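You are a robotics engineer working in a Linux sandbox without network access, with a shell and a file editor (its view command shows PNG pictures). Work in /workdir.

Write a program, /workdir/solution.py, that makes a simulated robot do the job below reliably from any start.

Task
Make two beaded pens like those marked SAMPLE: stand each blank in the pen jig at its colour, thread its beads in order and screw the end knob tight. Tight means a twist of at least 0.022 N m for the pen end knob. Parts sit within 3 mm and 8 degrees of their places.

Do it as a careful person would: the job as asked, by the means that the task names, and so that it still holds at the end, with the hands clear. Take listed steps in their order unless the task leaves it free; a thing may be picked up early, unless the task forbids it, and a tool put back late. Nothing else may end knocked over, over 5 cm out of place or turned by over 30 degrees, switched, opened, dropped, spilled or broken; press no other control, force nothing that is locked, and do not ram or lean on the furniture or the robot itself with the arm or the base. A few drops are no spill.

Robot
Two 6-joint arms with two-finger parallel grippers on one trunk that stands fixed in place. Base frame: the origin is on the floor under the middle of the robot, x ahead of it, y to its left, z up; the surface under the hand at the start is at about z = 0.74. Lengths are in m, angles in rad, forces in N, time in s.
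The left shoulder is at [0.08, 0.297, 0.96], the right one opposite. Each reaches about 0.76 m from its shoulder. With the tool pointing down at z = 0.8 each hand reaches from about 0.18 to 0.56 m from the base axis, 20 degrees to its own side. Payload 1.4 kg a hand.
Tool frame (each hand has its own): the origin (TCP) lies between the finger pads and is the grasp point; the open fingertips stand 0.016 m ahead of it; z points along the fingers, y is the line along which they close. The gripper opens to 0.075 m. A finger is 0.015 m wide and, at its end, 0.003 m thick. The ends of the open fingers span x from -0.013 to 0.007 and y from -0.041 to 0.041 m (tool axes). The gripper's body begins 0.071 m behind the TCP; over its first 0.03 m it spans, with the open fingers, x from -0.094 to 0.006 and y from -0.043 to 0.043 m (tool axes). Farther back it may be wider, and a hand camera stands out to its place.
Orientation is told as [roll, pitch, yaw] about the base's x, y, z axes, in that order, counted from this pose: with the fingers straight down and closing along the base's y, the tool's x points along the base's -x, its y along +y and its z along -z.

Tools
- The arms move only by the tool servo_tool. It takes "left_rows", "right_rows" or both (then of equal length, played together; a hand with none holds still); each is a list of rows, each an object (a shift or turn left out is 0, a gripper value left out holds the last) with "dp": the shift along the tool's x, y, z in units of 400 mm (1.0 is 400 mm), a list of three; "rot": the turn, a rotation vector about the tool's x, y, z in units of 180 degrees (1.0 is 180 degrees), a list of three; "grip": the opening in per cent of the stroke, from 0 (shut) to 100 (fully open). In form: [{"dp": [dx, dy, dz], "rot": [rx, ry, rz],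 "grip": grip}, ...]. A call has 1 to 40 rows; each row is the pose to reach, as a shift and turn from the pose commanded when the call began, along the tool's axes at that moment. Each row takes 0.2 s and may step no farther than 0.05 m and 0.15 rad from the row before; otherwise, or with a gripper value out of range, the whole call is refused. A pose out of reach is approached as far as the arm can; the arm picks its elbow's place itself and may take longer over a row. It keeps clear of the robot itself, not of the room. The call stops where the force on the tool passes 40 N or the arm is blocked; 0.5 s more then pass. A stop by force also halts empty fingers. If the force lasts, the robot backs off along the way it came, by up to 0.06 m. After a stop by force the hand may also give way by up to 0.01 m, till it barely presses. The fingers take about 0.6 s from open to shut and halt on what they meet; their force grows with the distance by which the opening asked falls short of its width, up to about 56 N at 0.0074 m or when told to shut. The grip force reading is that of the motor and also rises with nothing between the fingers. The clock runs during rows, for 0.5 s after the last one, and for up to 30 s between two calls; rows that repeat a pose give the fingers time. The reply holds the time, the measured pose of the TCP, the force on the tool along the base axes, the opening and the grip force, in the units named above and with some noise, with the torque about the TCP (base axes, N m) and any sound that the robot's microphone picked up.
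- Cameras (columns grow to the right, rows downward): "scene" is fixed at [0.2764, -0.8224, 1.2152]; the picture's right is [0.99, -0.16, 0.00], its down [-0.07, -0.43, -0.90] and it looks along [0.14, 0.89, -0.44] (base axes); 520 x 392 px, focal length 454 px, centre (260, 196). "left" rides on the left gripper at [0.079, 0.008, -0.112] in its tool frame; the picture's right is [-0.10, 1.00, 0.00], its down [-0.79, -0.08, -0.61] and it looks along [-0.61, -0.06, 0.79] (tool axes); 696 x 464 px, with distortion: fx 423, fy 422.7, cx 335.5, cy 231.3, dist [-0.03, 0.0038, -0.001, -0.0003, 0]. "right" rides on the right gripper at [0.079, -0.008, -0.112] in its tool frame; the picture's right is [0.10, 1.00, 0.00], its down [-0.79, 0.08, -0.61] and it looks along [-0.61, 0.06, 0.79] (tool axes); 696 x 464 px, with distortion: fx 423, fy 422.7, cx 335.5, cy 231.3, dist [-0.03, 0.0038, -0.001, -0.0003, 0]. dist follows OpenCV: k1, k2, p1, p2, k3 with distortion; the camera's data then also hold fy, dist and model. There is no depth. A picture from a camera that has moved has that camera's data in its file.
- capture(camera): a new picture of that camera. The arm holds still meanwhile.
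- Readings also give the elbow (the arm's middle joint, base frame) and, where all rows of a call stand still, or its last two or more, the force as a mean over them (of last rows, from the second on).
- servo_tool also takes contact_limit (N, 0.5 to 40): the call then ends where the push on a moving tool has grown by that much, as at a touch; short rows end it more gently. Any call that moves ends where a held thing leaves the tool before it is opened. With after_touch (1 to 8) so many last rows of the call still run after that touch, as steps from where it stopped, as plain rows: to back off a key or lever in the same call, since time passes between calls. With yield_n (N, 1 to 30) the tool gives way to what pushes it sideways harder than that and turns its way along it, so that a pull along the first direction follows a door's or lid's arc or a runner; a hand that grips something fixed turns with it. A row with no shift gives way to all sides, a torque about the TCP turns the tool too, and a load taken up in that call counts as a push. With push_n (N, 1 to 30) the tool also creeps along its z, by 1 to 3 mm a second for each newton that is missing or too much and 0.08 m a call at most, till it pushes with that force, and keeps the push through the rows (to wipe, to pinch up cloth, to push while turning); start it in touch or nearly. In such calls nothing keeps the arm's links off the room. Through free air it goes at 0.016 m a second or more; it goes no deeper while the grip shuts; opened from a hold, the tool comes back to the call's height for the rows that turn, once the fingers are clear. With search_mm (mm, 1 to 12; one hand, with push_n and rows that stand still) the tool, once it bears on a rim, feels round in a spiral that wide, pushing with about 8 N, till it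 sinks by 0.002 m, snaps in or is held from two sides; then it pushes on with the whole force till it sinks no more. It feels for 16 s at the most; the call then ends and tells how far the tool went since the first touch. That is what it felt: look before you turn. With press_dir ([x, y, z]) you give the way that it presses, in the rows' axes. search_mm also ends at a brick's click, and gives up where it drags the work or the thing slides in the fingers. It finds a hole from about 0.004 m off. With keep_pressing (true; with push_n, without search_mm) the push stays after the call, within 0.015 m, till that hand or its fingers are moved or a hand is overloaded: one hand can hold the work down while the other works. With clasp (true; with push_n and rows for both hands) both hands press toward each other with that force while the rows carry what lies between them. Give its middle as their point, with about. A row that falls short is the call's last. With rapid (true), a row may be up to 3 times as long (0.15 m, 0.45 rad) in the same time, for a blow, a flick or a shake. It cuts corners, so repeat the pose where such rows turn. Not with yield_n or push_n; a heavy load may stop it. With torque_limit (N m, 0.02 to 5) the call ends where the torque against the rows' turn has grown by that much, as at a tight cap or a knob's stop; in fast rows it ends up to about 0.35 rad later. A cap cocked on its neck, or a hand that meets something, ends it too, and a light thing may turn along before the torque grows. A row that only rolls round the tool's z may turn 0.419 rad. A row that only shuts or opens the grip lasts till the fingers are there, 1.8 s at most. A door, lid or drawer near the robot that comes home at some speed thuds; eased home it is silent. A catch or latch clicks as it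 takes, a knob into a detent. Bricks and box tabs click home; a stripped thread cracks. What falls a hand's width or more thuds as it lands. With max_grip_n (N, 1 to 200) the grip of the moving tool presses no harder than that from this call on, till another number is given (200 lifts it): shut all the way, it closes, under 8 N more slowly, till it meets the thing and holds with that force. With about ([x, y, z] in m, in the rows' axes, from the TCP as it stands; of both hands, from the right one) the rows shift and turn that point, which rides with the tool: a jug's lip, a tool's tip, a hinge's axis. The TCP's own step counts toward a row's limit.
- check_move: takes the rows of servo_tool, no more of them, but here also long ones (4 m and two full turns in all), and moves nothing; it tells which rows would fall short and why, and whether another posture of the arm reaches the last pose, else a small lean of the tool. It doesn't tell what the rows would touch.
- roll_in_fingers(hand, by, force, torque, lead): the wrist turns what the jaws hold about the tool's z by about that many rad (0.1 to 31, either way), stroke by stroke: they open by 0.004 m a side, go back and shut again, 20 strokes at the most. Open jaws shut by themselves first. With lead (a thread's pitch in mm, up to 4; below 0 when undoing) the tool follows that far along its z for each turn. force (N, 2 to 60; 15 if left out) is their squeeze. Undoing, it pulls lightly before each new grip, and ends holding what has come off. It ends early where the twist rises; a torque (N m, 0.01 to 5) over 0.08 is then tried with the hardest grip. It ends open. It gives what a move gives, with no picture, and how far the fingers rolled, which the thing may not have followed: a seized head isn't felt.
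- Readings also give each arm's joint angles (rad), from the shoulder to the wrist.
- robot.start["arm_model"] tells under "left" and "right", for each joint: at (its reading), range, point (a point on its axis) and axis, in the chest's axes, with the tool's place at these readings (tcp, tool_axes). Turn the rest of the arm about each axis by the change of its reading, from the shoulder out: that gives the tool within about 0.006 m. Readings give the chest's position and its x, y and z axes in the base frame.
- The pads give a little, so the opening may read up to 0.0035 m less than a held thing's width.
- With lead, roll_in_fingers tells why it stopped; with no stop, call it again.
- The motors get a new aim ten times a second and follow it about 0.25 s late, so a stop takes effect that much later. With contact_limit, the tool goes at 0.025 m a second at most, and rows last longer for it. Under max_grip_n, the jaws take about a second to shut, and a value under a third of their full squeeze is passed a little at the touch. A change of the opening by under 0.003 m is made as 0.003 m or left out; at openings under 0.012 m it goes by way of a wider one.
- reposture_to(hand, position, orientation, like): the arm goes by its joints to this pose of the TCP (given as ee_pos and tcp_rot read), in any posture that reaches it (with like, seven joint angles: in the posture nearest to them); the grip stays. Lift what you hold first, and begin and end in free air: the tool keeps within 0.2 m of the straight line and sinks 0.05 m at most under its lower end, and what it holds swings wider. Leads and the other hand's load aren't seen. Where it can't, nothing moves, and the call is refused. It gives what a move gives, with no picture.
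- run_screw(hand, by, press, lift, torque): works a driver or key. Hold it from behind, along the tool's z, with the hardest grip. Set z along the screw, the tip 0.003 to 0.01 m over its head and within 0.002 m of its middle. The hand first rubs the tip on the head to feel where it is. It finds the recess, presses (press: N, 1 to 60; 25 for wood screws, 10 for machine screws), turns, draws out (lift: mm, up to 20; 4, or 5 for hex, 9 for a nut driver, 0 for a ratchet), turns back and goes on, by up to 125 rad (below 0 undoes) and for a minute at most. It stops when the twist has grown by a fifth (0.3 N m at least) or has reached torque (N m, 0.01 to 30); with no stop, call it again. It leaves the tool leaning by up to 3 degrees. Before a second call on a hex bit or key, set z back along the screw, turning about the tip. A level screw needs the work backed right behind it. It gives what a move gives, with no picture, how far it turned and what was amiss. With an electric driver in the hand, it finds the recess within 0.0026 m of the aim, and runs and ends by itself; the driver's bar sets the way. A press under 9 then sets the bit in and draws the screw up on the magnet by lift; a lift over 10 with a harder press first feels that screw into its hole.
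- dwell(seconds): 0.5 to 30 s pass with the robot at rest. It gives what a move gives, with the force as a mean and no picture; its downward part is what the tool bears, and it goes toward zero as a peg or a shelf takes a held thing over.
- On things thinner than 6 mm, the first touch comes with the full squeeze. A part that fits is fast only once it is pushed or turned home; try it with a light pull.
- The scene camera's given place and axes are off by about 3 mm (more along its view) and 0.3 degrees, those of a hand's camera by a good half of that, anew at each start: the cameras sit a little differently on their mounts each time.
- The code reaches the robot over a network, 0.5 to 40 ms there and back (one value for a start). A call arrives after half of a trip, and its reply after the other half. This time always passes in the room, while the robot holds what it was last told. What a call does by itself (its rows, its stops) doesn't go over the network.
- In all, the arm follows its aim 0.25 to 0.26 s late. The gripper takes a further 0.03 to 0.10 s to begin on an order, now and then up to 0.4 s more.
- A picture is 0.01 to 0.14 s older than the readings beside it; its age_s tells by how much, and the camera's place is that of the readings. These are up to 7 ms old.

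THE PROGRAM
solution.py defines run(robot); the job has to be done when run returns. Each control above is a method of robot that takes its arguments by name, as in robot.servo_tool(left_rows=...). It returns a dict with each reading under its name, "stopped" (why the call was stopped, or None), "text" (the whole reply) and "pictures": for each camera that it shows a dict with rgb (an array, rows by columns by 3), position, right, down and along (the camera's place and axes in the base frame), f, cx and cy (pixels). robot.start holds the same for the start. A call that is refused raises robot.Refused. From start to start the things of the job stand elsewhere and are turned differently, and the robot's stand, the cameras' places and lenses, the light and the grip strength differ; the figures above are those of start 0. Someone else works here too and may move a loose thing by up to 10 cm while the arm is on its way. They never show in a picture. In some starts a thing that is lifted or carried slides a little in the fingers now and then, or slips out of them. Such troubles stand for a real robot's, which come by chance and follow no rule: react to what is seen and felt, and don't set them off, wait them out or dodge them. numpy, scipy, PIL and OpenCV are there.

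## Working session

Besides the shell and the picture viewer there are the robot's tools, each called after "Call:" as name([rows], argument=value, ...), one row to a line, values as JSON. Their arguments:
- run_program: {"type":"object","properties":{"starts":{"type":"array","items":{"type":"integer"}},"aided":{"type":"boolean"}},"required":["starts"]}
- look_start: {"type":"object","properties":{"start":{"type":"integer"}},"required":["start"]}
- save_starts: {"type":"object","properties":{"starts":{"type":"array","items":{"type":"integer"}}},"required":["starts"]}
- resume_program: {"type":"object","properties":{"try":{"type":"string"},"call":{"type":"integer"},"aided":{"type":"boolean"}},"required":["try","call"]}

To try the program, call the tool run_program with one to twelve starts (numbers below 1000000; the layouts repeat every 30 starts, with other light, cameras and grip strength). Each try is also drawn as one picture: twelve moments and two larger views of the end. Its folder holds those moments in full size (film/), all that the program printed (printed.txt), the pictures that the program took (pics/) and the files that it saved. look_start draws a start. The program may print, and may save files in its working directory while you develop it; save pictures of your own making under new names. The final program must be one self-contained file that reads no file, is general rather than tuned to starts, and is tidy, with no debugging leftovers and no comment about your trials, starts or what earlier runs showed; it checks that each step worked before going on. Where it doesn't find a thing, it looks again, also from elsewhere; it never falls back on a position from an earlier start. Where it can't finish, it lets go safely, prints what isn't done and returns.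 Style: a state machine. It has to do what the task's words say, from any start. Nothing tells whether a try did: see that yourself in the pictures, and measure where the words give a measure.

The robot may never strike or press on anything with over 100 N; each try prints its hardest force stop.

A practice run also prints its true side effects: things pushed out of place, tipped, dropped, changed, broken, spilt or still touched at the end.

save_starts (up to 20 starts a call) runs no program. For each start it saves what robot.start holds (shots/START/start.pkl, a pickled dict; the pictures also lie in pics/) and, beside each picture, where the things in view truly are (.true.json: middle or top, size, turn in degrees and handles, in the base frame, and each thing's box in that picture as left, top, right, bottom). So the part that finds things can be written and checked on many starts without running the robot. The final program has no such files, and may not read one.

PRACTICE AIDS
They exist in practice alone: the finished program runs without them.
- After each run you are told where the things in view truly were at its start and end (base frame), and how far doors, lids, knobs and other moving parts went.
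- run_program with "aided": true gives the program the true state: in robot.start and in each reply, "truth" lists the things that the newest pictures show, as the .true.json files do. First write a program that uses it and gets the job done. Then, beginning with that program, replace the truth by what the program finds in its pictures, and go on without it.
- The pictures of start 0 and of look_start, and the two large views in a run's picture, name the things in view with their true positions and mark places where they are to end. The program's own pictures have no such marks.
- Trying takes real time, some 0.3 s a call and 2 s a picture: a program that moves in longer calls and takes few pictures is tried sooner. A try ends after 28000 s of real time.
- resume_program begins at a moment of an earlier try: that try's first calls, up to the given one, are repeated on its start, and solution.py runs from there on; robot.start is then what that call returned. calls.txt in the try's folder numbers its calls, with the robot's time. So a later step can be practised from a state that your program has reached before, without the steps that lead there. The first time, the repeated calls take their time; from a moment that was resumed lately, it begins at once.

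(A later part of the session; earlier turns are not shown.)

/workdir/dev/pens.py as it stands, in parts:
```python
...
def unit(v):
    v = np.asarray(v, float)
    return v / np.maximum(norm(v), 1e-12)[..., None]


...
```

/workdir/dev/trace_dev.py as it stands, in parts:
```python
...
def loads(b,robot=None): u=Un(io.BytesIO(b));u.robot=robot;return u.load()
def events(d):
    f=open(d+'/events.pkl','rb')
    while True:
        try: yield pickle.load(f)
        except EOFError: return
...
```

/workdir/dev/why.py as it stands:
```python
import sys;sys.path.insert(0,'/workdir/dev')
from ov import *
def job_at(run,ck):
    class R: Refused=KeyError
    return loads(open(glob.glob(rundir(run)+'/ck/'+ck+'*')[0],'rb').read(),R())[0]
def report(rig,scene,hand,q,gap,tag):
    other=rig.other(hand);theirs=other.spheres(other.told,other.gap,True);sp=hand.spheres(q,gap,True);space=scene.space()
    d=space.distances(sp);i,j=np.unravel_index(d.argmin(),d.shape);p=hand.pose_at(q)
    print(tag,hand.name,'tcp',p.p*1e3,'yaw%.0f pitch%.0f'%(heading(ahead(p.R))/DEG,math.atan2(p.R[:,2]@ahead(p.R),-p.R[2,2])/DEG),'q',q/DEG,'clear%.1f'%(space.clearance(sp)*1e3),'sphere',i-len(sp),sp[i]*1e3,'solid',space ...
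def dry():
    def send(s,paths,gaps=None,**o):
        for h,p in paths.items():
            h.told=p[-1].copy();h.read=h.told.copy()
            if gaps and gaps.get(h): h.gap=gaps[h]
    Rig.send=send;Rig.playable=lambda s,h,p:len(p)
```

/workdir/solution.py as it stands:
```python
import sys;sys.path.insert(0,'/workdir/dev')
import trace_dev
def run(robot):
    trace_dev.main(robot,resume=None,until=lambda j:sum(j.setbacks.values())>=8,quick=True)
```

View /workdir/tmp/a.png

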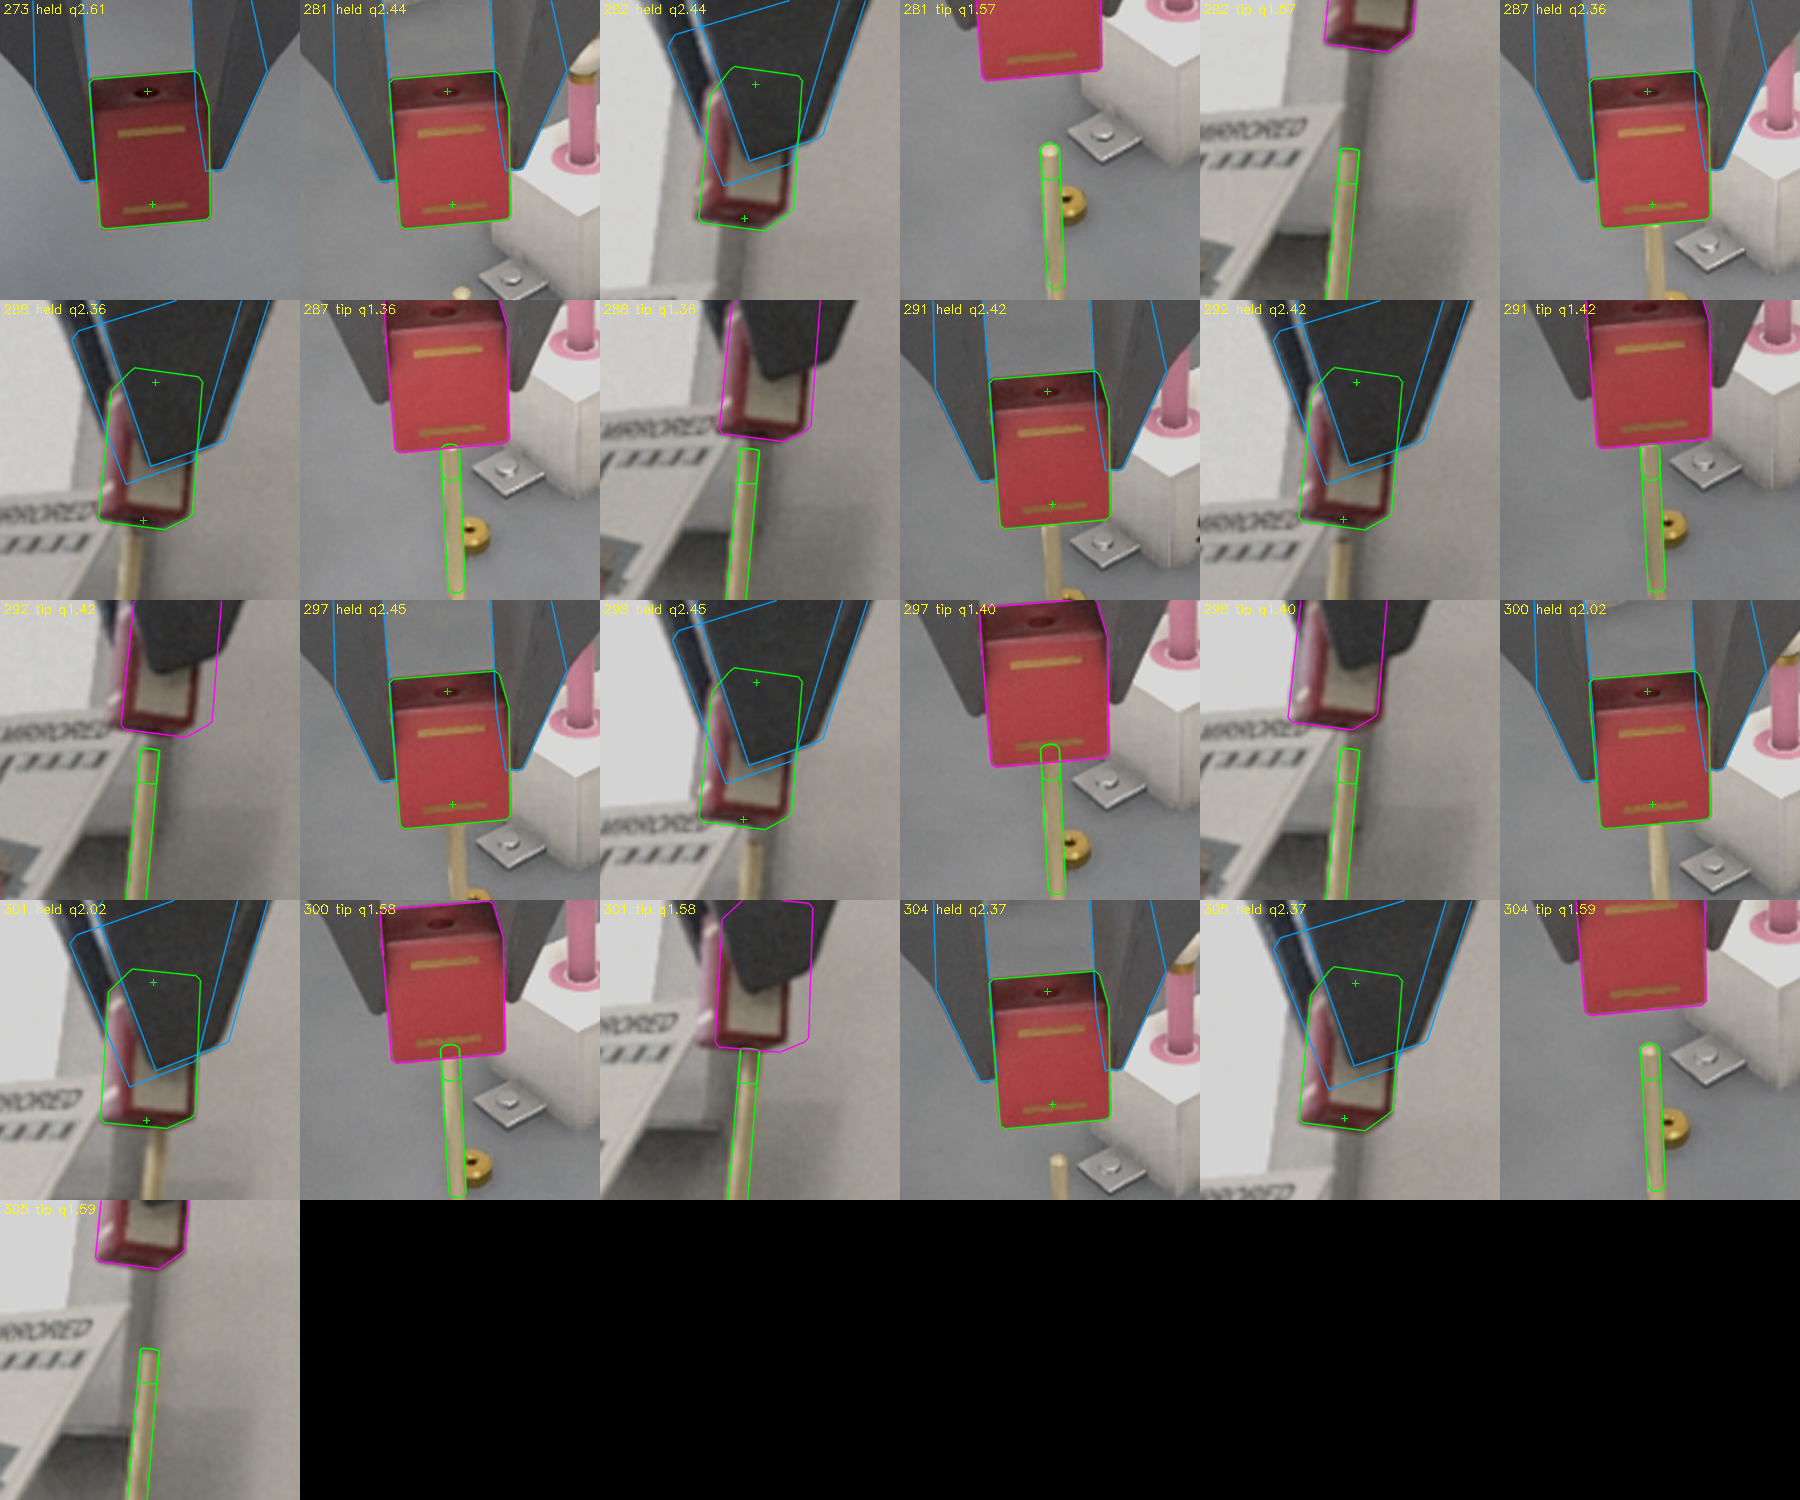

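```bash
cd /workdir/dev; cat > t1.py <<'EOF'
from why import *
rows=collections.defaultdict(list);big=[]
for d in sorted(glob.glob('/workdir/runs/*')):
    if os.path.basename(d)[:3] not in ('049','052','055') or not os.path.exists(d+'/events.pkl'): continue
    before=None
    for c,st,name,b,r in events(d):
        if name=='follow_held':
            a,k=loads(b)
            before=(c,a[0].kind,a[2][-1].camera.p,a[3]) if len(a[2])==2 else None
        if name=='find_tip' and before and before[0]==c:
            a,k=loads(b);v=a[2][-1];s=v.camera.p-before[2];right=unit(np.cross(a[1]-v.camera.p,UP))
            rows[before[1].name].append((s@right*1e3,s[2]*1e3))
            if abs(s@right)>.0015: big.append((os.path.basename(d),c,before[1].name,round(s@right*1e3,1)))
            before=None
for k,v in rows.items():
    v=abs(np.array(v));print(k,len(v),'side',np.percentile(v[:,0],(50,90,97,100)),'z',np.percentile(v[:,1],(50,90,97,100)))
for key,g in itertools.groupby(big,lambda b:(b[0],b[2])): print(key,[(b[1],float(b[3])) for b in g][:12])
EOF
python t1.py
```

```text
cream ball 152 side [ 0.3  3.3  8.1 12.5] z [ 0.3  2.4  4.5 12. ]
gold spacer 305 side [0.4 1.7 2.4 4.7] z [1.  3.4 3.9 4.6]
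red book 147 side [ 0.4  2.6  3.1 12.8] z [0.3 1.  1.6 2.8]
pink ball 120 side [0.2 0.4 0.9 1.2] z [0.4 0.7 0.8 1.2]
purple cube 120 side [0.4 3.2 4.1 4.6] z [0.9 4.2 5.1 5.3]
yellow daisy 91 side [0.4 1.  1.3 1.7] z [0.8 2.4 3.2 4. ]
white barrel 132 side [0.4 3.8 4.4 4.8] z [0.4 2.2 3.1 5.8]
green ball 102 side [0.3 0.5 0.7 1.2] z [0.6 1.  1.1 1.3]
end knob 134 side [0.2 0.7 1.1 5.7] z [0.3 0.7 1.1 3.3]
orange cube 6 side [0.7 1.  1.  1. ] z [2.2 2.5 2.7 2.7]
('049_start34', 'gold spacer') [(545, -2.9), (551, -2.9), (554, -3.2)]
('049_start38', 'cream ball') [(447, -7.6), (486, 6.0)]
('049_start39', 'purple cube') [(449, -1.5)]
('049_start53', 'white barrel') [(390, -2.8), (398, -2.6), (405, -2.7), (411, -2.7), (418, -4.0), (433, -2.1), (439, -3.9), (446, -3.9), (450, -2.2), (455, -2.2), (462, -2.2), (469, -4.6)]
('049_start53', 'red book') [(764, 12.8)]
('049_start54', 'purple cube') [(640, -3.0), (645, -3.4), (650, -2.9), (659, -3.1), (664, -2.3), (669, -3.2), (675, -3.0), (678, -2.9)]
('049_start56', 'yellow daisy') [(499, 1.7)]
('049_start56', 'gold spacer') [(580, -4.3)]
('052_start66', 'red book') [(623, 2.0)]
('052_start71', 'cream ball') [(178, 2.9), (185, 12.5), (190, 3.8), (193, 2.8), (197, 2.1), (201, 8.8), (217, 4.5), (220, 9.3), (231, 3.3), (238, 2.5), (245, 2.3), (248, 12.2)]
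('052_start71', 'purple cube') [(597, -3.3), (602, -3.0), (608, -3.0), (611, -2.8)]
('052_start71', 'gold spacer') [(736, -1.7), (742, -1.8), (746, -1.7), (751, -2.1), (754, -2.2)]
('052_start71', 'end knob') [(926, -5.7)]
('052_start73', 'red book') [(306, 1.7), (324, 3.5)]
('052_start73', 'purple cube') [(450, -4.3), (455, -4.2), (458, -4.6)]
('052_start84', 'gold spacer') [(231, -1.7)]
('052_start84', 'purple cube') [(449, -2.4), (456, -2.4), (459, -2.2)]
('052_start85', 'gold spacer') [(331, -4.7), (337, -4.0), (347, -3.9), (350, -3.7)]
('052_start85', 'white barrel') [(554, 1.6)]
('052_start85', 'gold spacer') [(613, -2.1), (621, -1.9), (624, -2.2), (628, -1.6)]
('052_start87', 'gold spacer') [(654, -2.1), (664, -1.9), (667, -2.5), (671, -1.9), (679, -2.2), (685, -2.2), (691, -2.3), (694, -2.4), (698, -2.3), (705, -2.2), (708, -2.1)]
('055_start103', 'gold spacer') [(256, -1.5)]
('055_start103', 'red book') [(318, 2.2), (323, 2.1)]
('055_start103', 'purple cube') [(463, -3.7), (468, -3.6), (471, -3.7)]
('055_start64', 'gold spacer') [(602, -2.3), (607, -2.3), (610, -2.3)]
('055_start72', 'purple cube') [(484, -4.5), (491, -3.7), (498, -3.8), (501, -4.0)]
('055_start74', 'red book') [(292, -2.0), (301, -3.1), (328, -3.0), (339, -3.1), (359, -2.7), (370, -2.7), (384, -2.7), (389, -2.6), (392, -2.5), (400, -2.5), (406, -2.4), (409, -2.7)]
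('055_start77', 'purple cube') [(436, 2.3)]
('055_start83', 'red book') [(535, 12.0), (540, -1.6)]
('055_start89', 'purple cube') [(416, -1.5)]
('055_start89', 'yellow daisy') [(465, -1.6)]
```

```bash
cd /workdir; cp -r src src_bak_055; wc -l src/*; cat dev/build.sh; cat dev/go.sh; ls runs | tail -15
```

```text
    40 src/00_head.py
   101 src/10_geom.py
   235 src/20_arm.py
   339 src/30_rig.py
   134 src/40_calib.py
   303 src/50_parts.py
   405 src/60_scene.py
   281 src/70_plan.py
   140 src/75_look.py
   650 src/80_job.py
  2628 total
#!/bin/bash
cd /workdir; cat src/*.py > dev/pens.py
#!/bin/bash
# go.sh [checkpoint|-] [until-expression]
cd /workdir; sh dev/build.sh
R=None; [ -n "$1" ] && [ "$1" != "-" ] && R="'$(ls /workdir/runs/$1)'"
cat > solution.py <<EOT
import sys;sys.path.insert(0,'/workdir/dev')
import trace_dev
def run(robot):
    trace_dev.main(robot,resume=$R,until=lambda j:${2:-False},quick=${3:-False})
EOT
python -c "import solution"
052_start84
052_start85
052_start87
053_start59
054_start87
055_start103
055_start117
055_start64
055_start72
055_start74
055_start77
055_start79
055_start82
055_start83
055_start89
```

```bash
cd /workdir; cat src/80_job*
```

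```text
# ---------------------------------------------------------------- the job

PATIENCE = 5            # setbacks of one step before its pen is given up
SQUEEZE = 18.0
ROD_SLOPES = (-8, 3, 14, 26)        # degrees, at which the rod's tip is best watched
NUDGES = np.array([0, 0, 1.2, -1.2, 2.4, -2.4]) * MM        # how far ahead of the rod to aim, one try after the other
TWIST = 0.045           # N m at which a stroke on the knob ends; tight is 0.022


class State(enum.Enum):
    SURVEY = 'survey'
    CHOOSE = 'choose'
    INSPECT = 'inspect'
    SEARCH = 'search'
    PICK = 'pick'
    SET_DOWN = 'set_down'
    STAND = 'stand'
    THREAD = 'thread'
    START_KNOB = 'start_knob'
    TEST_KNOB = 'test_knob'
    TIGHTEN = 'tighten'
    RECOVER = 'recover'
    FINISH = 'finish'
    DONE = 'done'


class Job:
    """The state machine. Each state is a method that returns the next state or raises a Setback."""

    def __init__(self, robot):
        self.rig = Rig(robot)
        self.scene = Scene()
        self.planner = Planner(self.rig, self.scene)
        self.state = State.SURVEY
        self.recipes = {}       # what each sample bears, from the collar up
        self.tight = set()
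        self.setbacks = collections.Counter()
        self.step = None        # the pen in work, and how many parts it has; -1 before its blank stands
        self.part = None        # the loose part that is to be picked
        self.hand = None
        self.held = None        # the part in that hand: its pose in tool axes, the end that goes first at -z
        self.facing = None      # the tool's axes for bringing it to the jig
        self.exits = {}         # the shift that takes a hand out of a narrow place
        self.tours = 0
        self.searched = False   # the nooks have been looked into since the last survey
        self.errands = []       # parts that have to be moved away from the jig while it is empty, each with its step
        self.retried = False    # the held part has had its second go at the jig
        self.misses = 0         # how often the held knob has missed the thread
        self.seated = None      # the tool's pose with the held knob on the rod, while the pen may hang on it

    def advance(self):
        try:
            self.state = getattr(self, self.state.value)()
        except (Setback, self.rig.robot.Refused) as trouble:
            print(f'{self.state.value}: {trouble}')
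            self.setbacks[self.step] += 1
            hopeless = self.setbacks[self.step] > PATIENCE + 2 or self.setbacks[None] >= PATIENCE
            self.state = State.FINISH if hopeless else State.RECOVER

    # ------------------------------------------------------------ states

    def survey(self):
        """Look the table over with both hands; the first time, also calibrate and read the samples."""
        rig, scene = self.rig, self.scene
        views = self.tour()
        if not self.recipes:
            calibrate(rig.hands, views)
            scene.find_fixtures(views)
        scene.find_loose(views)
        self.searched = False
        if not self.recipes:
            self.recipes = {name: scene.read_sample(name, self.look_at(origin + 0.075 * UP, (10, 22), (0.2, 0.25, 0.3)) + views)
                            + [KNOB] for name, origin in scene.samples.items()}
        steps = {kind: (name, recipe.index(kind)) for name, recipe in self.recipes.items() for kind in recipe}
        self.errands = [(part, steps[part.kind]) for part in scene.parts
                        if not scene.pens and part.kind in steps and self.setbacks[steps[part.kind]] < 2
                        and self.planner.hemmed_in(part, steps[part.kind][0], self.recipes)]
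        return State.CHOOSE

    def choose(self):
        """After the errands both blanks come first, then all beads, then the knobs."""
        self.part = None
        if self.errands:
            self.part, self.step = self.errands.pop()
            return State.INSPECT
        steps = [(name, self.scene.progress(name)) for name in BLANKS if name not in self.tight]
        steps = [step for step in steps if self.setbacks[step] < PATIENCE]
        if not steps:
            return State.FINISH

        def urgency(step):
            left = len(self.recipes[step[0]]) - step[1]
            return step[1] >= 0, left <= 1, self.setbacks[step], left

        self.step = min(steps, key=urgency)
        return State.TIGHTEN if self.step[1] == len(self.recipes[self.step[0]]) else State.INSPECT

    def inspect(self):
        """Look closely at the likeliest part till one proves to be of the wanted kind."""
        scene, kind = self.scene, self.wanted
        group = LOOKALIKES if kind in LOOKALIKES else (kind,)
        guesses = [part for part in scene.parts if part.kind is kind or part.kind in group and not part.checked]
        if not guesses:
            if self.setbacks[self.step] and not (self.searched or kind.blank):
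                return State.SEARCH
            raise Setback(f'no {kind.name} is in view')
        guess = max(guesses, key=lambda part: (part.kind is kind, part is self.part,
                                               part.quality + 0.5 * ((part.kind in PALE) == (kind in PALE))))
        focus, views = guess.pose.p + 0.02 * UP * (kind.blank and guess.upright), []
        for count in (2, 4):
            views = self.look_at(focus, (40, 28, 55, 70, 82), (0.17, 0.2, 0.24, 0.3), count, views)
            fits = [scene.locate_blank(guess, views)] if kind.blank else [scene.locate(k, guess.pose.p, views) for k in group]
            found = sorted(filter(None, fits), key=lambda part: -part.claim - 0.1 * (part.kind is guess.kind))
            if found and found[0].upright and all(rival.claim < found[0].claim - 0.2 for rival in found[1:]):
                break
        scene.parts.remove(guess)
        if not found:
            if guess.quality > 1.0:
                raise Setback(f'the {guess.kind.name} is no longer where it was')
            return State.INSPECT
        self.part = found[0]
        self.part.checked = True
        scene.parts.append(self.part)
        return State.PICK if self.part.kind is kind else State.INSPECT

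    def search(self):
        """Look for the wanted part on and around the blocks, till it shows clearly."""
        scene, kind, found = self.scene, self.wanted, []
        for places in scene.nooks(kind):
            with contextlib.suppress(NoView):
                views = self.look_at(places.mean(0), (55, 40, 70, 82), (0.2, 0.24, 0.3))
                found += distinct(scene.locate(kind, place, views) for place in places)
            if any(part.quality > 1.25 for part in found):
                break
        scene.parts += distinct(found)
        self.searched = True
        return State.INSPECT

    def pick(self):
        rig, scene, part = self.rig, self.scene, self.part
        grasp, entry = self.approach(part)
        hand = self.hand = grasp.hand
        hold = Pose(np.zeros(3), part.pose.R).inverse() @ grasp.pose
        views = [rig.look(hand.name)]
        solids, height = scene.tall_solids(part), scene.seat(part)[2]
        self.exits[hand] = entry
        rig.settle(hand, (follow_loose(part, views, solids, height) @ hold).shifted(0.022 * UP), 0.0015, 0.008, 1)
        views.append(rig.look(hand.name))
        part.pose = follow_loose(part, views, solids, height)
        rise = 0.0
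        for _ in range(3):
            for _ in range(3):
                goal = rig.settle(hand, (part.pose @ hold).shifted(rise * UP), 0.0008, 0.012, 4)
                views.append(rig.look(hand.name))
                aimed, part.pose = part.pose, follow_loose(part, views, solids, height)
                if norm(part.pose.p - aimed.p) < 0.002:
                    break
            surplus = (hand.pose.apply(GRIP) - goal.apply(GRIP))[2]
            if surplus > 0.0012:
                rig.glide(hand, hand.aim.shifted(-surplus * UP), step=0.002)
            rig.relax(hand)
            rig.grip(hand, 0, max_grip_n=SQUEEZE)
            excess = hand.gap + 0.8 * MM - grasp.width
            outward = (hand.pose.local(part.pose.p) - hold.inverse().p)[::2].max() * (not part.kind.blank)
            if abs(excess) < 0.0018 and outward < 0.0045 + 0.5 * rise + 0.0005 * self.setbacks[self.step]:
                break
            rig.grip(hand, grasp.gap)
            rise += 0.002 * (excess > 0.0018)       # something low was caught as well
            views.clear()
        else:
            raise Setback(f'the fingers did not close on the {part.kind.name} as expected')
        scene.parts.remove(part)
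        seat = squared_up(part.kind, hand.pose.inverse() @ part.pose)
        self.take(Part(part.kind, Pose(seat.p, seat.R @ rot_x(math.pi * (grasp.end > 0)))))
        self.exits[hand] = lift_of(part) * UP
        self.withdraw(hand)
        self.retried, self.misses = False, 0
        self.check_hold([rig.look(hand.name)])
        return self.onward()

    def set_down(self):
        """Rest the held part on the table, to be grasped anew."""
        rig, hand = self.rig, self.hand
        pose, placed = self.planner.set_down(hand, self.held, self.name)
        self.park(rig.other(hand))
        self.go(hand, pose.shifted(0.04 * UP))
        rig.settle(hand, pose.shifted(0.007 * UP), 0.002, tries=2)
        self.exits[hand] = 0.05 * UP
        rig.glide(hand, hand.aim.shifted(-0.009 * UP), step=0.002)
        self.let_go()
        self.scene.parts.append(placed)
        self.setbacks[self.step] += 0.5
        return State.CHOOSE

    def stand(self):
        """Stand the held blank in the jig."""
        rig, scene, hand, name = self.rig, self.scene, self.hand, self.name
        hole = scene.holes[name]
        depth = JIG_TOP - STANDING - BLANK_FOOT
        posts = self.bring(hole, depth, hole + 0.035 * UP, (25, 38))
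        for height in (0.01, 0.007, 0.007):
            rig.settle(hand, self.hover(hole, height), 0.001, tries=4)
            side = self.watch(posts)[1]
            hole = find_marks([RINGS[name]], scene.holes[name], [side], [self.outline], across(side, hole)).pose.p
            if norm((self.foot - hole)[:2]) < 0.002 and angle_between(hand.pose.R @ self.held.axis, UP) < 2.5 * DEG:
                break
        self.exits[hand] = 0.07 * UP
        rig.glide(hand, self.sunk(hole, depth + 0.003), step=0.004, contact_limit=22)
        if hole[2] - self.foot[2] < depth - 0.015:
            raise Setback(f'the {name} blank did not go into the jig')
        scene.pens[name] = []
        self.exits[hand] = -BACK_OFF * ahead(self.facing) + 0.01 * UP
        self.let_go()
        return self.check_pen()

    def thread(self):
        """Put the held bead on the rod, take it well down and let it slide the rest of the way."""
        rig, hand = self.rig, self.hand
        tip = self.scene.on_axis(self.name, TIP)
        posts = self.bring(tip, self.descent, tip, ROD_SLOPES)
        for nudge in NUDGES:
            tip = self.line_up(tip, posts, 0.0035, nudge)
            if rig.glide(hand, self.sunk(tip, 0.0075), step=0.002):
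                raise Setback(f'the {hand.name} hand was stopped at the rod')
            seen, quality = self.see_tip(tip, self.watch(posts, threaded=True), 0.005)
            if quality > 0.4 and tip[2] - self.foot[2] > 0.004 and norm((self.foot - seen)[:2]) < 0.0022:
                break
            rig.glide(hand, self.hover(tip, 0.022), step=0.005)
        else:
            raise Setback(f'the {self.held.kind.name} does not go on the rod')
        self.exits[hand] = 0.05 * UP
        rig.glide(hand, self.sunk(tip, self.descent), step=0.004)
        self.scene.pens[self.name].append(self.held.kind)
        self.exits[hand] = -BACK_OFF * ahead(self.facing) + 0.01 * UP
        self.let_go()
        return self.check_pen()

    def start_knob(self):
        """Set the held knob on the rod and give it a first turn."""
        rig, hand = self.rig, self.hand
        tip = self.scene.on_axis(self.name, TIP)
        tip = self.line_up(tip, self.bring(tip, self.descent, tip, ROD_SLOPES), 0.0055, NUDGES[self.misses % len(NUDGES)])
        self.seated = self.sunk(tip, 0.0055)
        rig.glide(hand, self.seated, step=0.002)
        self.park(rig.other(hand))
        centre = (hand.pose @ self.held.pose).p
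        yaws = headings_from(hand, hand.aim, centre, Space(self.scene.tall_solids(self.name)), self.planner.resting(hand))
        rig.send({hand: [hand.joints_for(hand.aim.turned(rot_z(yaw), centre), 0) for yaw in yaws]})
        self.seated = hand.aim
        return State.TEST_KNOB

    def test_knob(self):
        """Lift the knob a little: if it has taken the thread, the pen comes along, and the knob can be let go."""
        rig, hand, beads = self.rig, self.hand, self.scene.pens[self.name]

        def find_bead(*places):
            view = rig.look(hand.name)
            fits = [find_marks(beads[-1:], place, [view], [self.outline], across(view, place)) for place in places]
            return view, max(fits, key=lambda fit: fit.quality).pose.p

        rig.glide(hand, self.seated, step=0.002)
        low, (_, left) = hand.pose, find_bead(self.foot - (beads[-1].height / 2 + 0.004) * UP)
        for _ in range(6):
            if hand.pose.p[2] < low.p[2] + 0.006:
                rig.glide(hand, hand.aim.shifted(0.004 * UP), step=0.002)
        lifted = hand.pose.apply(low.local(left))
        view, seen = find_bead(lifted, left)
        from_lifted, from_left = norm(view.project(np.array([lifted, left])) - view.project(seen))
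        if lifted[2] - left[2] > 0.004 and from_left < from_lifted:
            self.seated, self.misses = None, self.misses + 1
            if self.misses % len(NUDGES):
                return State.START_KNOB
            raise Setback('the knob does not take the thread')
        rig.glide(hand, self.seated, step=0.002)
        self.exits[hand], thuds = 0.035 * UP, rig.thuds
        beads.append(KNOB)
        self.let_go()
        if rig.thuds > thuds:
            beads.pop()
            raise Setback('the knob fell off the rod')
        return State.CHOOSE

    def tighten(self):
        """One hand holds the barrel while the other turns the knob, stroke by stroke, till the twist ends two strokes."""
        rig, scene, name = self.rig, self.scene, self.name
        hand, pitch, first, last, hold = self.planner.screwing(name)
        self.park(hand)
        self.hold_barrel(rig.other(hand), hold)
        top = scene.pens[name][-2]
        marks = [lowered(top, 0.011 + top.height / 2), KNOB]
        centre = scene.on_axis(name, scene.stack_top(name, -1) + 0.011)
        centres = np.array([centre, centre])        # of the knob, as the hand finds it at the end and at the start of its stroke

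        def arc(start, end, rise, aside=0.0):
            yaws = np.linspace(start, end, math.ceil(abs(end - start) / YAW_STEP) + 1)
            points = np.transpose([np.interp(yaws, (last, first), column) for column in centres.T])
< truncated lines 298-331 >
...)
            stopped = rig.send({hand: arc(first, last, 0.001)[1:]}, torque_limit=TWIST)
            yaw = first + wrap(heading(ahead(hand.aim.R)) - first)
            rig.grip(hand, 0.028)
            turned += max(first - yaw, 0.5)
            stops = stops + 1 if stopped and 'torque' in stopped and first - yaw < 0.7 * (first - last) else 0
        self.withdraw(hand)
        self.park(hand)
        rig.grip(rig.other(hand), 0.04)
        self.tight.add(name)
        return State.CHOOSE

    def recover(self):
        """Get the hands free, see what the pen in work still bears, and look the table over again."""
        rig = self.rig
        if self.held and self.hand.gap < 0.002:
            self.take(None)
        if self.seated:
            return State.TEST_KNOB
        for hand in rig.hands:
            if not (self.held and hand is self.hand) and hand.gap < 0.022:
                rig.grip(hand, 0.034)
        for hand in rig.hands:
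            self.withdraw(hand)
        if self.held:
            spent, self.retried = self.retried, self.setbacks[self.step] > 2 or not self.held.kind.blank
            return State.SET_DOWN if spent else self.onward()
        if self.step and KNOB not in self.scene.pens.get(self.name, [KNOB]):
            self.take_stock()
        return State.SURVEY

    def finish(self):
        """Put down what is still held and take the hands away."""
        for _ in range(3):
            for hand in self.rig.hands:
                with contextlib.suppress(Setback, self.rig.robot.Refused):
                    if self.seated:
                        self.test_knob()
                    self.park(hand)
                    if self.held and hand is self.hand:
                        self.set_down()
        return State.DONE

    def report(self):
        for name in BLANKS:
            if name not in self.scene.pens:
                print(f'Not done: the {name} blank does not stand in the jig.')
            elif name not in self.tight:
                missing = ', '.join(kind.name for kind in self.recipes[name][len(self.scene.pens[name]):])
                print(f'Not done: the {name} pen ' + (f'lacks {missing}.' if missing else 'is not screwed tight.'))
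            else:
                print(f'The {name} pen is done.')

    # ------------------------------------------------------------ moving

    @property
    def name(self):
        return self.step[0]

    @property
    def wanted(self):
        name, count = self.step
        return BLANKS[name] if count < 0 else self.recipes[name][count]

    def onward(self):
        """The state that comes next for the held part."""
        kind = self.held.kind
        self.facing = self.planner.facing(self.hand, self.held, self.name)
        if self.facing is None or not (kind.blank or self.name in self.scene.pens):
            return State.SET_DOWN
        return State.STAND if kind.blank else State.START_KNOB if kind is KNOB else State.THREAD

    def withdraw(self, hand):
        if hand in self.exits:
            shift = self.exits.pop(hand)
            poses = (hand.aim.shifted(share * shift) for share in np.linspace(0, 1, 8)[1:])
            poses = list(itertools.takewhile(lambda pose: hand.joints_for(pose, 0.01) is not None, poses))
            stopped = poses and self.rig.glide(hand, *poses)
            if stopped:
                raise Setback(f'the {hand.name} hand was stopped: {stopped}')

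    def travel(self, hand, q, gap=None):
        self.withdraw(hand)
        self.rig.anchor(hand)
        if norm(q - hand.told) > 0.002 and not self.rig.travel(hand, q, self.scene.space(), gap):
            raise Setback(f'no free way for the {hand.name} hand')

    def go(self, hand, pose, gap=None):
        self.travel(hand, hand.reach(pose), gap)

    def park(self, hand):
        self.travel(hand, hand.rest)
        self.rig.anchor(hand)

    def approach(self, part):
        """Bring open fingers near a part for the best grasp that the arms may reach; after setbacks, for another one.

        Returns the grasp and the shift that is left."""
        rig, grasps = self.rig, self.planner.grasps(part, self.name)
        tried = list(itertools.islice(grasps, int(self.setbacks[self.step] / 2)))
        for grasp in itertools.chain(itertools.islice(grasps, 6), tried):
            hand, pose = grasp.hand, grasp.pose.shifted(part.pose.p)
            entry = 0.025 * UP - 0.05 * ahead(pose.R) if part.kind.blank and part.upright else 0.05 * UP
            self.park(rig.other(hand))
            self.withdraw(hand)
            rig.anchor(hand)
            if rig.travel(hand, hand.reach(pose.shifted(entry)), self.scene.space(), grasp.gap) and rig.allows(hand, [hand.reach(pose)]):
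                return grasp, entry
        raise Setback(f'the fingers cannot get at the {part.kind.name}')

    def take(self, part):
        """Note what the working hand holds."""
        self.held, self.seated = part, None
        if part is None:
            self.hand.load = np.zeros((0, 4))
        elif part.kind.blank:
            self.hand.load = np.array([(*part.pose.apply(z * UP), 0.006) for z in np.arange(BLANK_FOOT + 0.005, BLANK_TIP, 0.009)])
        else:
            self.hand.load = np.array([(*part.pose.p, norm(part.kind.points).max())])

    def let_go(self):
        self.rig.grip(self.hand, self.hand.gap + 0.015)
        self.take(None)
        self.withdraw(self.hand)

    def hold_barrel(self, hand, hold):
        """Grip the pen's barrel, feeling for the depth at which the fingers reach it but miss the beads."""
        rig, blank = self.rig, BLANKS[self.name]
        origin, forward = self.scene.on_axis(self.name, STANDING), ahead(hold.R)
        entry = 0.01 * UP - BACK_OFF * forward
        self.go(hand, hold.shifted(entry), 0.036)
        seen = find_marks([stub(blank)], origin, [rig.look(hand.name)], free=hold.R * [0, 1, 0]).pose.p
        hold = hold.shifted(seen - origin)
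        self.exits[hand] = entry
        rig.glide(hand, hold.shifted(0.008 * UP), step=0.006)
        for _ in range(4):
            rig.settle(hand, hold, 0.001, 0.008, 3)
            rig.grip(hand, 0, max_grip_n=22)
            surplus = hand.gap + MM - 2 * blank.radius
            if abs(surplus) < 0.0012:
                return
            rig.grip(hand, 0.036)
            hold = hold.shifted(-math.copysign(0.003, surplus) * forward)
        raise Setback(f'the fingers did not close on the {self.name} barrel')

    # ------------------------------------------------------------ looking

    def tour(self):
        """Pictures from both hands along the survey poses, turned a little differently each round."""
        rig = self.rig
        if self.tours:
            for hand in rig.hands:
                self.park(hand)
        turn = (0, 6, -6)[self.tours % 3]
        self.tours += 1

        def stop(hand, index):
            x, y, z, yaw, pitch, roll = SURVEY[(index + 7 * (hand is rig.right)) % len(SURVEY)]
            return hand.solve(Pose(np.array([x, y * hand.side, z]),
                                   attitude(*np.radians([(yaw + turn) * hand.side, pitch, roll * hand.side]))))

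        views = []
        rig.move_together({rig.left: stop(rig.left, 0)}, {rig.left: FULL_GAP})
        for index in range(len(SURVEY)):
            if rig.move_together({hand: stop(hand, index) for hand in rig.hands}, dict.fromkeys(rig.hands, FULL_GAP)):
                raise Setback('a hand was stopped while looking round')
            views += [rig.look(hand.name) for hand in rig.hands]
        return views

    def look_at(self, point, slopes, ranges, count=2, views=()):
        """Pictures of a point from different sides, at these slopes (degrees) and ranges; the first of each is best."""
        rig = self.rig
        views = list(views)

        def merit(sight, reach):
            apart = min([angle_between(sight, point - view.camera.p) for view in views] + [1.2])
            return apart - 4 * reach - 0.8 * abs(math.asin(-sight[2]) - slopes[0] * DEG) if apart > 0.25 else None

        for hand in sorted(rig.hands, key=lambda hand: -hand.side * point[1]):
            self.park(rig.other(hand))
            self.withdraw(hand)
            while len(views) < count:
                posts = rig.viewpoints(hand, point, self.scene.space(), merit, ranges, np.radians(slopes))
                if not any(self.visit(hand, posts)):
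                    break
                views.append(rig.look(hand.name))
            if len(views) == count:
                break
        if not views:
            raise NoView('there is no place to look from')
        return views

    def visit(self, hand, posts):
        """Take a hand to one after the other of these viewpoints, skipping those near an earlier one; yields whether it got there."""
        self.rig.anchor(hand)
        tried = []
        for q in itertools.islice(posts, 300):
            eye = (hand.pose_at(q) @ hand.mount).p
            if len(tried) < 12 and all(norm(eye - old) > (0.07 if reached else 0.02) for old, reached in tried):
                tried.append((eye, self.rig.travel(hand, q, self.scene.space(), FULL_GAP, detours=0)))
                yield tried[-1][1]

    def check_hold(self, views, threaded=False):
        if self.hand.gap < 0.002 or follow_held(self.held, self.hand, views, threaded).quality < 0.6 * self.held.kind.least:
            raise Setback(f'the {self.held.kind.name} is not held as it should be')

    def check_pen(self):
        """See with both hands that the last part is where it belongs."""
        views = [self.rig.look(hand.name) for hand in self.rig.hands]
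        if not self.scene.shows_part(self.name, self.step[1], views):
            self.take_stock()
            if self.scene.progress(self.name) <= self.step[1]:
                raise Setback(f'the {self.wanted.name} is not on its place')
        return State.CHOOSE

    def take_stock(self):
        """Look closely at the pen in work and strike out what it does not bear."""
        scene, name = self.scene, self.name
        views = self.look_at(scene.on_axis(name, scene.stack_top(name) - 0.01), (12, 25), (0.19, 0.23, 0.28), 3)
        while name in scene.pens and scene.shows_part(name, len(scene.pens[name]) - 1, views) is False:
            if scene.pens[name]:
                scene.pens[name].pop()
            else:
                del scene.pens[name]

    # ------------------------------------------------------------ lining up

    @property
    def lead(self):
        """The end of the held part that goes first, in tool axes."""
        kind = self.held.kind
        return self.held.pose.apply((BLANK_FOOT if kind.blank else -kind.height / 2) * UP)

    @property
    def foot(self):
        return self.hand.pose.apply(self.lead)

    @property
    def descent(self):
        """How far the hand takes a part down the rod."""
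        return min(0.025, TIP - self.scene.stack_top(self.name) - 0.002)

    @property
    def outline(self):
        return (self.hand.pose @ self.held.pose).apply(self.held.kind.points)

    def hover(self, spot, height):
        """The tool pose at which the held part stands upright this high over a spot."""
        R = swing(self.facing @ self.held.axis, UP) @ self.facing
        return Pose(spot + height * UP - R @ self.lead, R)

    def sunk(self, spot, depth):
        """The aim that takes the held part straight down to this depth below a spot."""
        return self.hand.aim.shifted((spot[2] - self.foot[2] - depth) * UP)

    def bring(self, spot, depth, focus, slopes):
        """Carry the held part over a spot and set the other hand to watch it go down by depth. Returns further posts."""
        rig, hand = self.rig, self.hand
        self.go(hand, self.hover(spot, 0.028))
        self.exits[hand] = 0.03 * UP
        tool = self.hover(spot, 0)
        outline = (tool @ self.held.pose).apply(self.held.kind.points)
        others = [hole for name, hole in self.scene.holes.items() if name != self.name] + list(self.scene.samples.values())

        def merit(sight, reach):
            finger = tool.apply(finger_corners(hand.gap, -np.sign(sight @ tool.R[:, 1]), 0, 2))
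            sideways = np.cross(unit(level(sight)), UP)
            return (2.5 * min(share_in_view(outline, finger, sight), 0.6) + 2 * min(abs(sideways @ ahead(tool.R)), 0.75)
                    + 25 * min(0.025, *(abs(sideways @ (pen - spot)) for pen in others)) - 5 * reach)

        work = [tool.shifted(rise * UP - back * ahead(tool.R))
                for rise, back in ((0, 0), (0.028, 0), (-depth, 0), (0.01 - depth, BACK_OFF))]
        posts = rig.viewpoints(rig.other(hand), focus, self.scene.space(), merit, (0.2, 0.24, 0.28, 0.34), np.radians(slopes), work)
        posts = (reached and rig.allows(hand, list(map(hand.reach, work))) for reached in self.visit(rig.other(hand), posts))
        if not any(posts):
            raise Setback('there is no place to watch from')
        return posts

    def watch(self, posts, threaded=False):
        """The working hand's picture and the watching hand's, which has to show the fingertips; both correct the held part's pose."""
        rig, hand = self.rig, self.hand
        while True:
            own, side = rig.look(hand.name), rig.look(rig.other(hand).name)
            if side.inside(side.project(hand.pose.p), 20) and register(side, hand, self.outline):
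                self.check_hold([own, side], threaded)
                return [own, side]
            if not any(posts):
                raise Setback(f'the {hand.name} hand is not seen from the side')

    def see_tip(self, tip, views, reach, rise=0.0):
        marks = rod_marks(self.scene.pens[self.name], TIP - self.scene.stack_top(self.name))
        return find_tip(marks, tip, views, self.outline, reach, rise)

    def line_up(self, tip, posts, height, nudge):
        """Bring the held part to a height over the rod, and ahead of it by a nudge. Returns where the rod's tip is seen."""
        rig, hand = self.rig, self.hand
        aside = nudge * ahead(self.facing)
        rig.settle(hand, self.hover(tip, 0.013), 0.002, 0.008, 2)
        for spare in (2, 1, 0):
            seen, quality = self.see_tip(level(tip) + TIP * UP, self.watch(posts), 0.011, 0.006)
            if quality > 0.85 or not (spare and any(posts)):
                break
        if quality < 0.6:
            raise Setback(f'the rod of the {self.name} pen is not seen')
        tip = seen
        for _ in range(3):
            rig.settle(hand, self.hover(tip + aside, height), 0.0005)
            views = self.watch(posts)
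            sightings = (self.see_tip(tip, views, reach) for reach in (0.003, 0.011))
            tip = next((seen for seen, quality in sightings if quality > 0.6), tip)
            if norm((self.foot - tip - aside)[:2]) < 0.0009:
                break
        return tip


def run(robot):
    job = Job(robot)
    while job.state is not State.DONE:
        job.advance()
    job.report()
```

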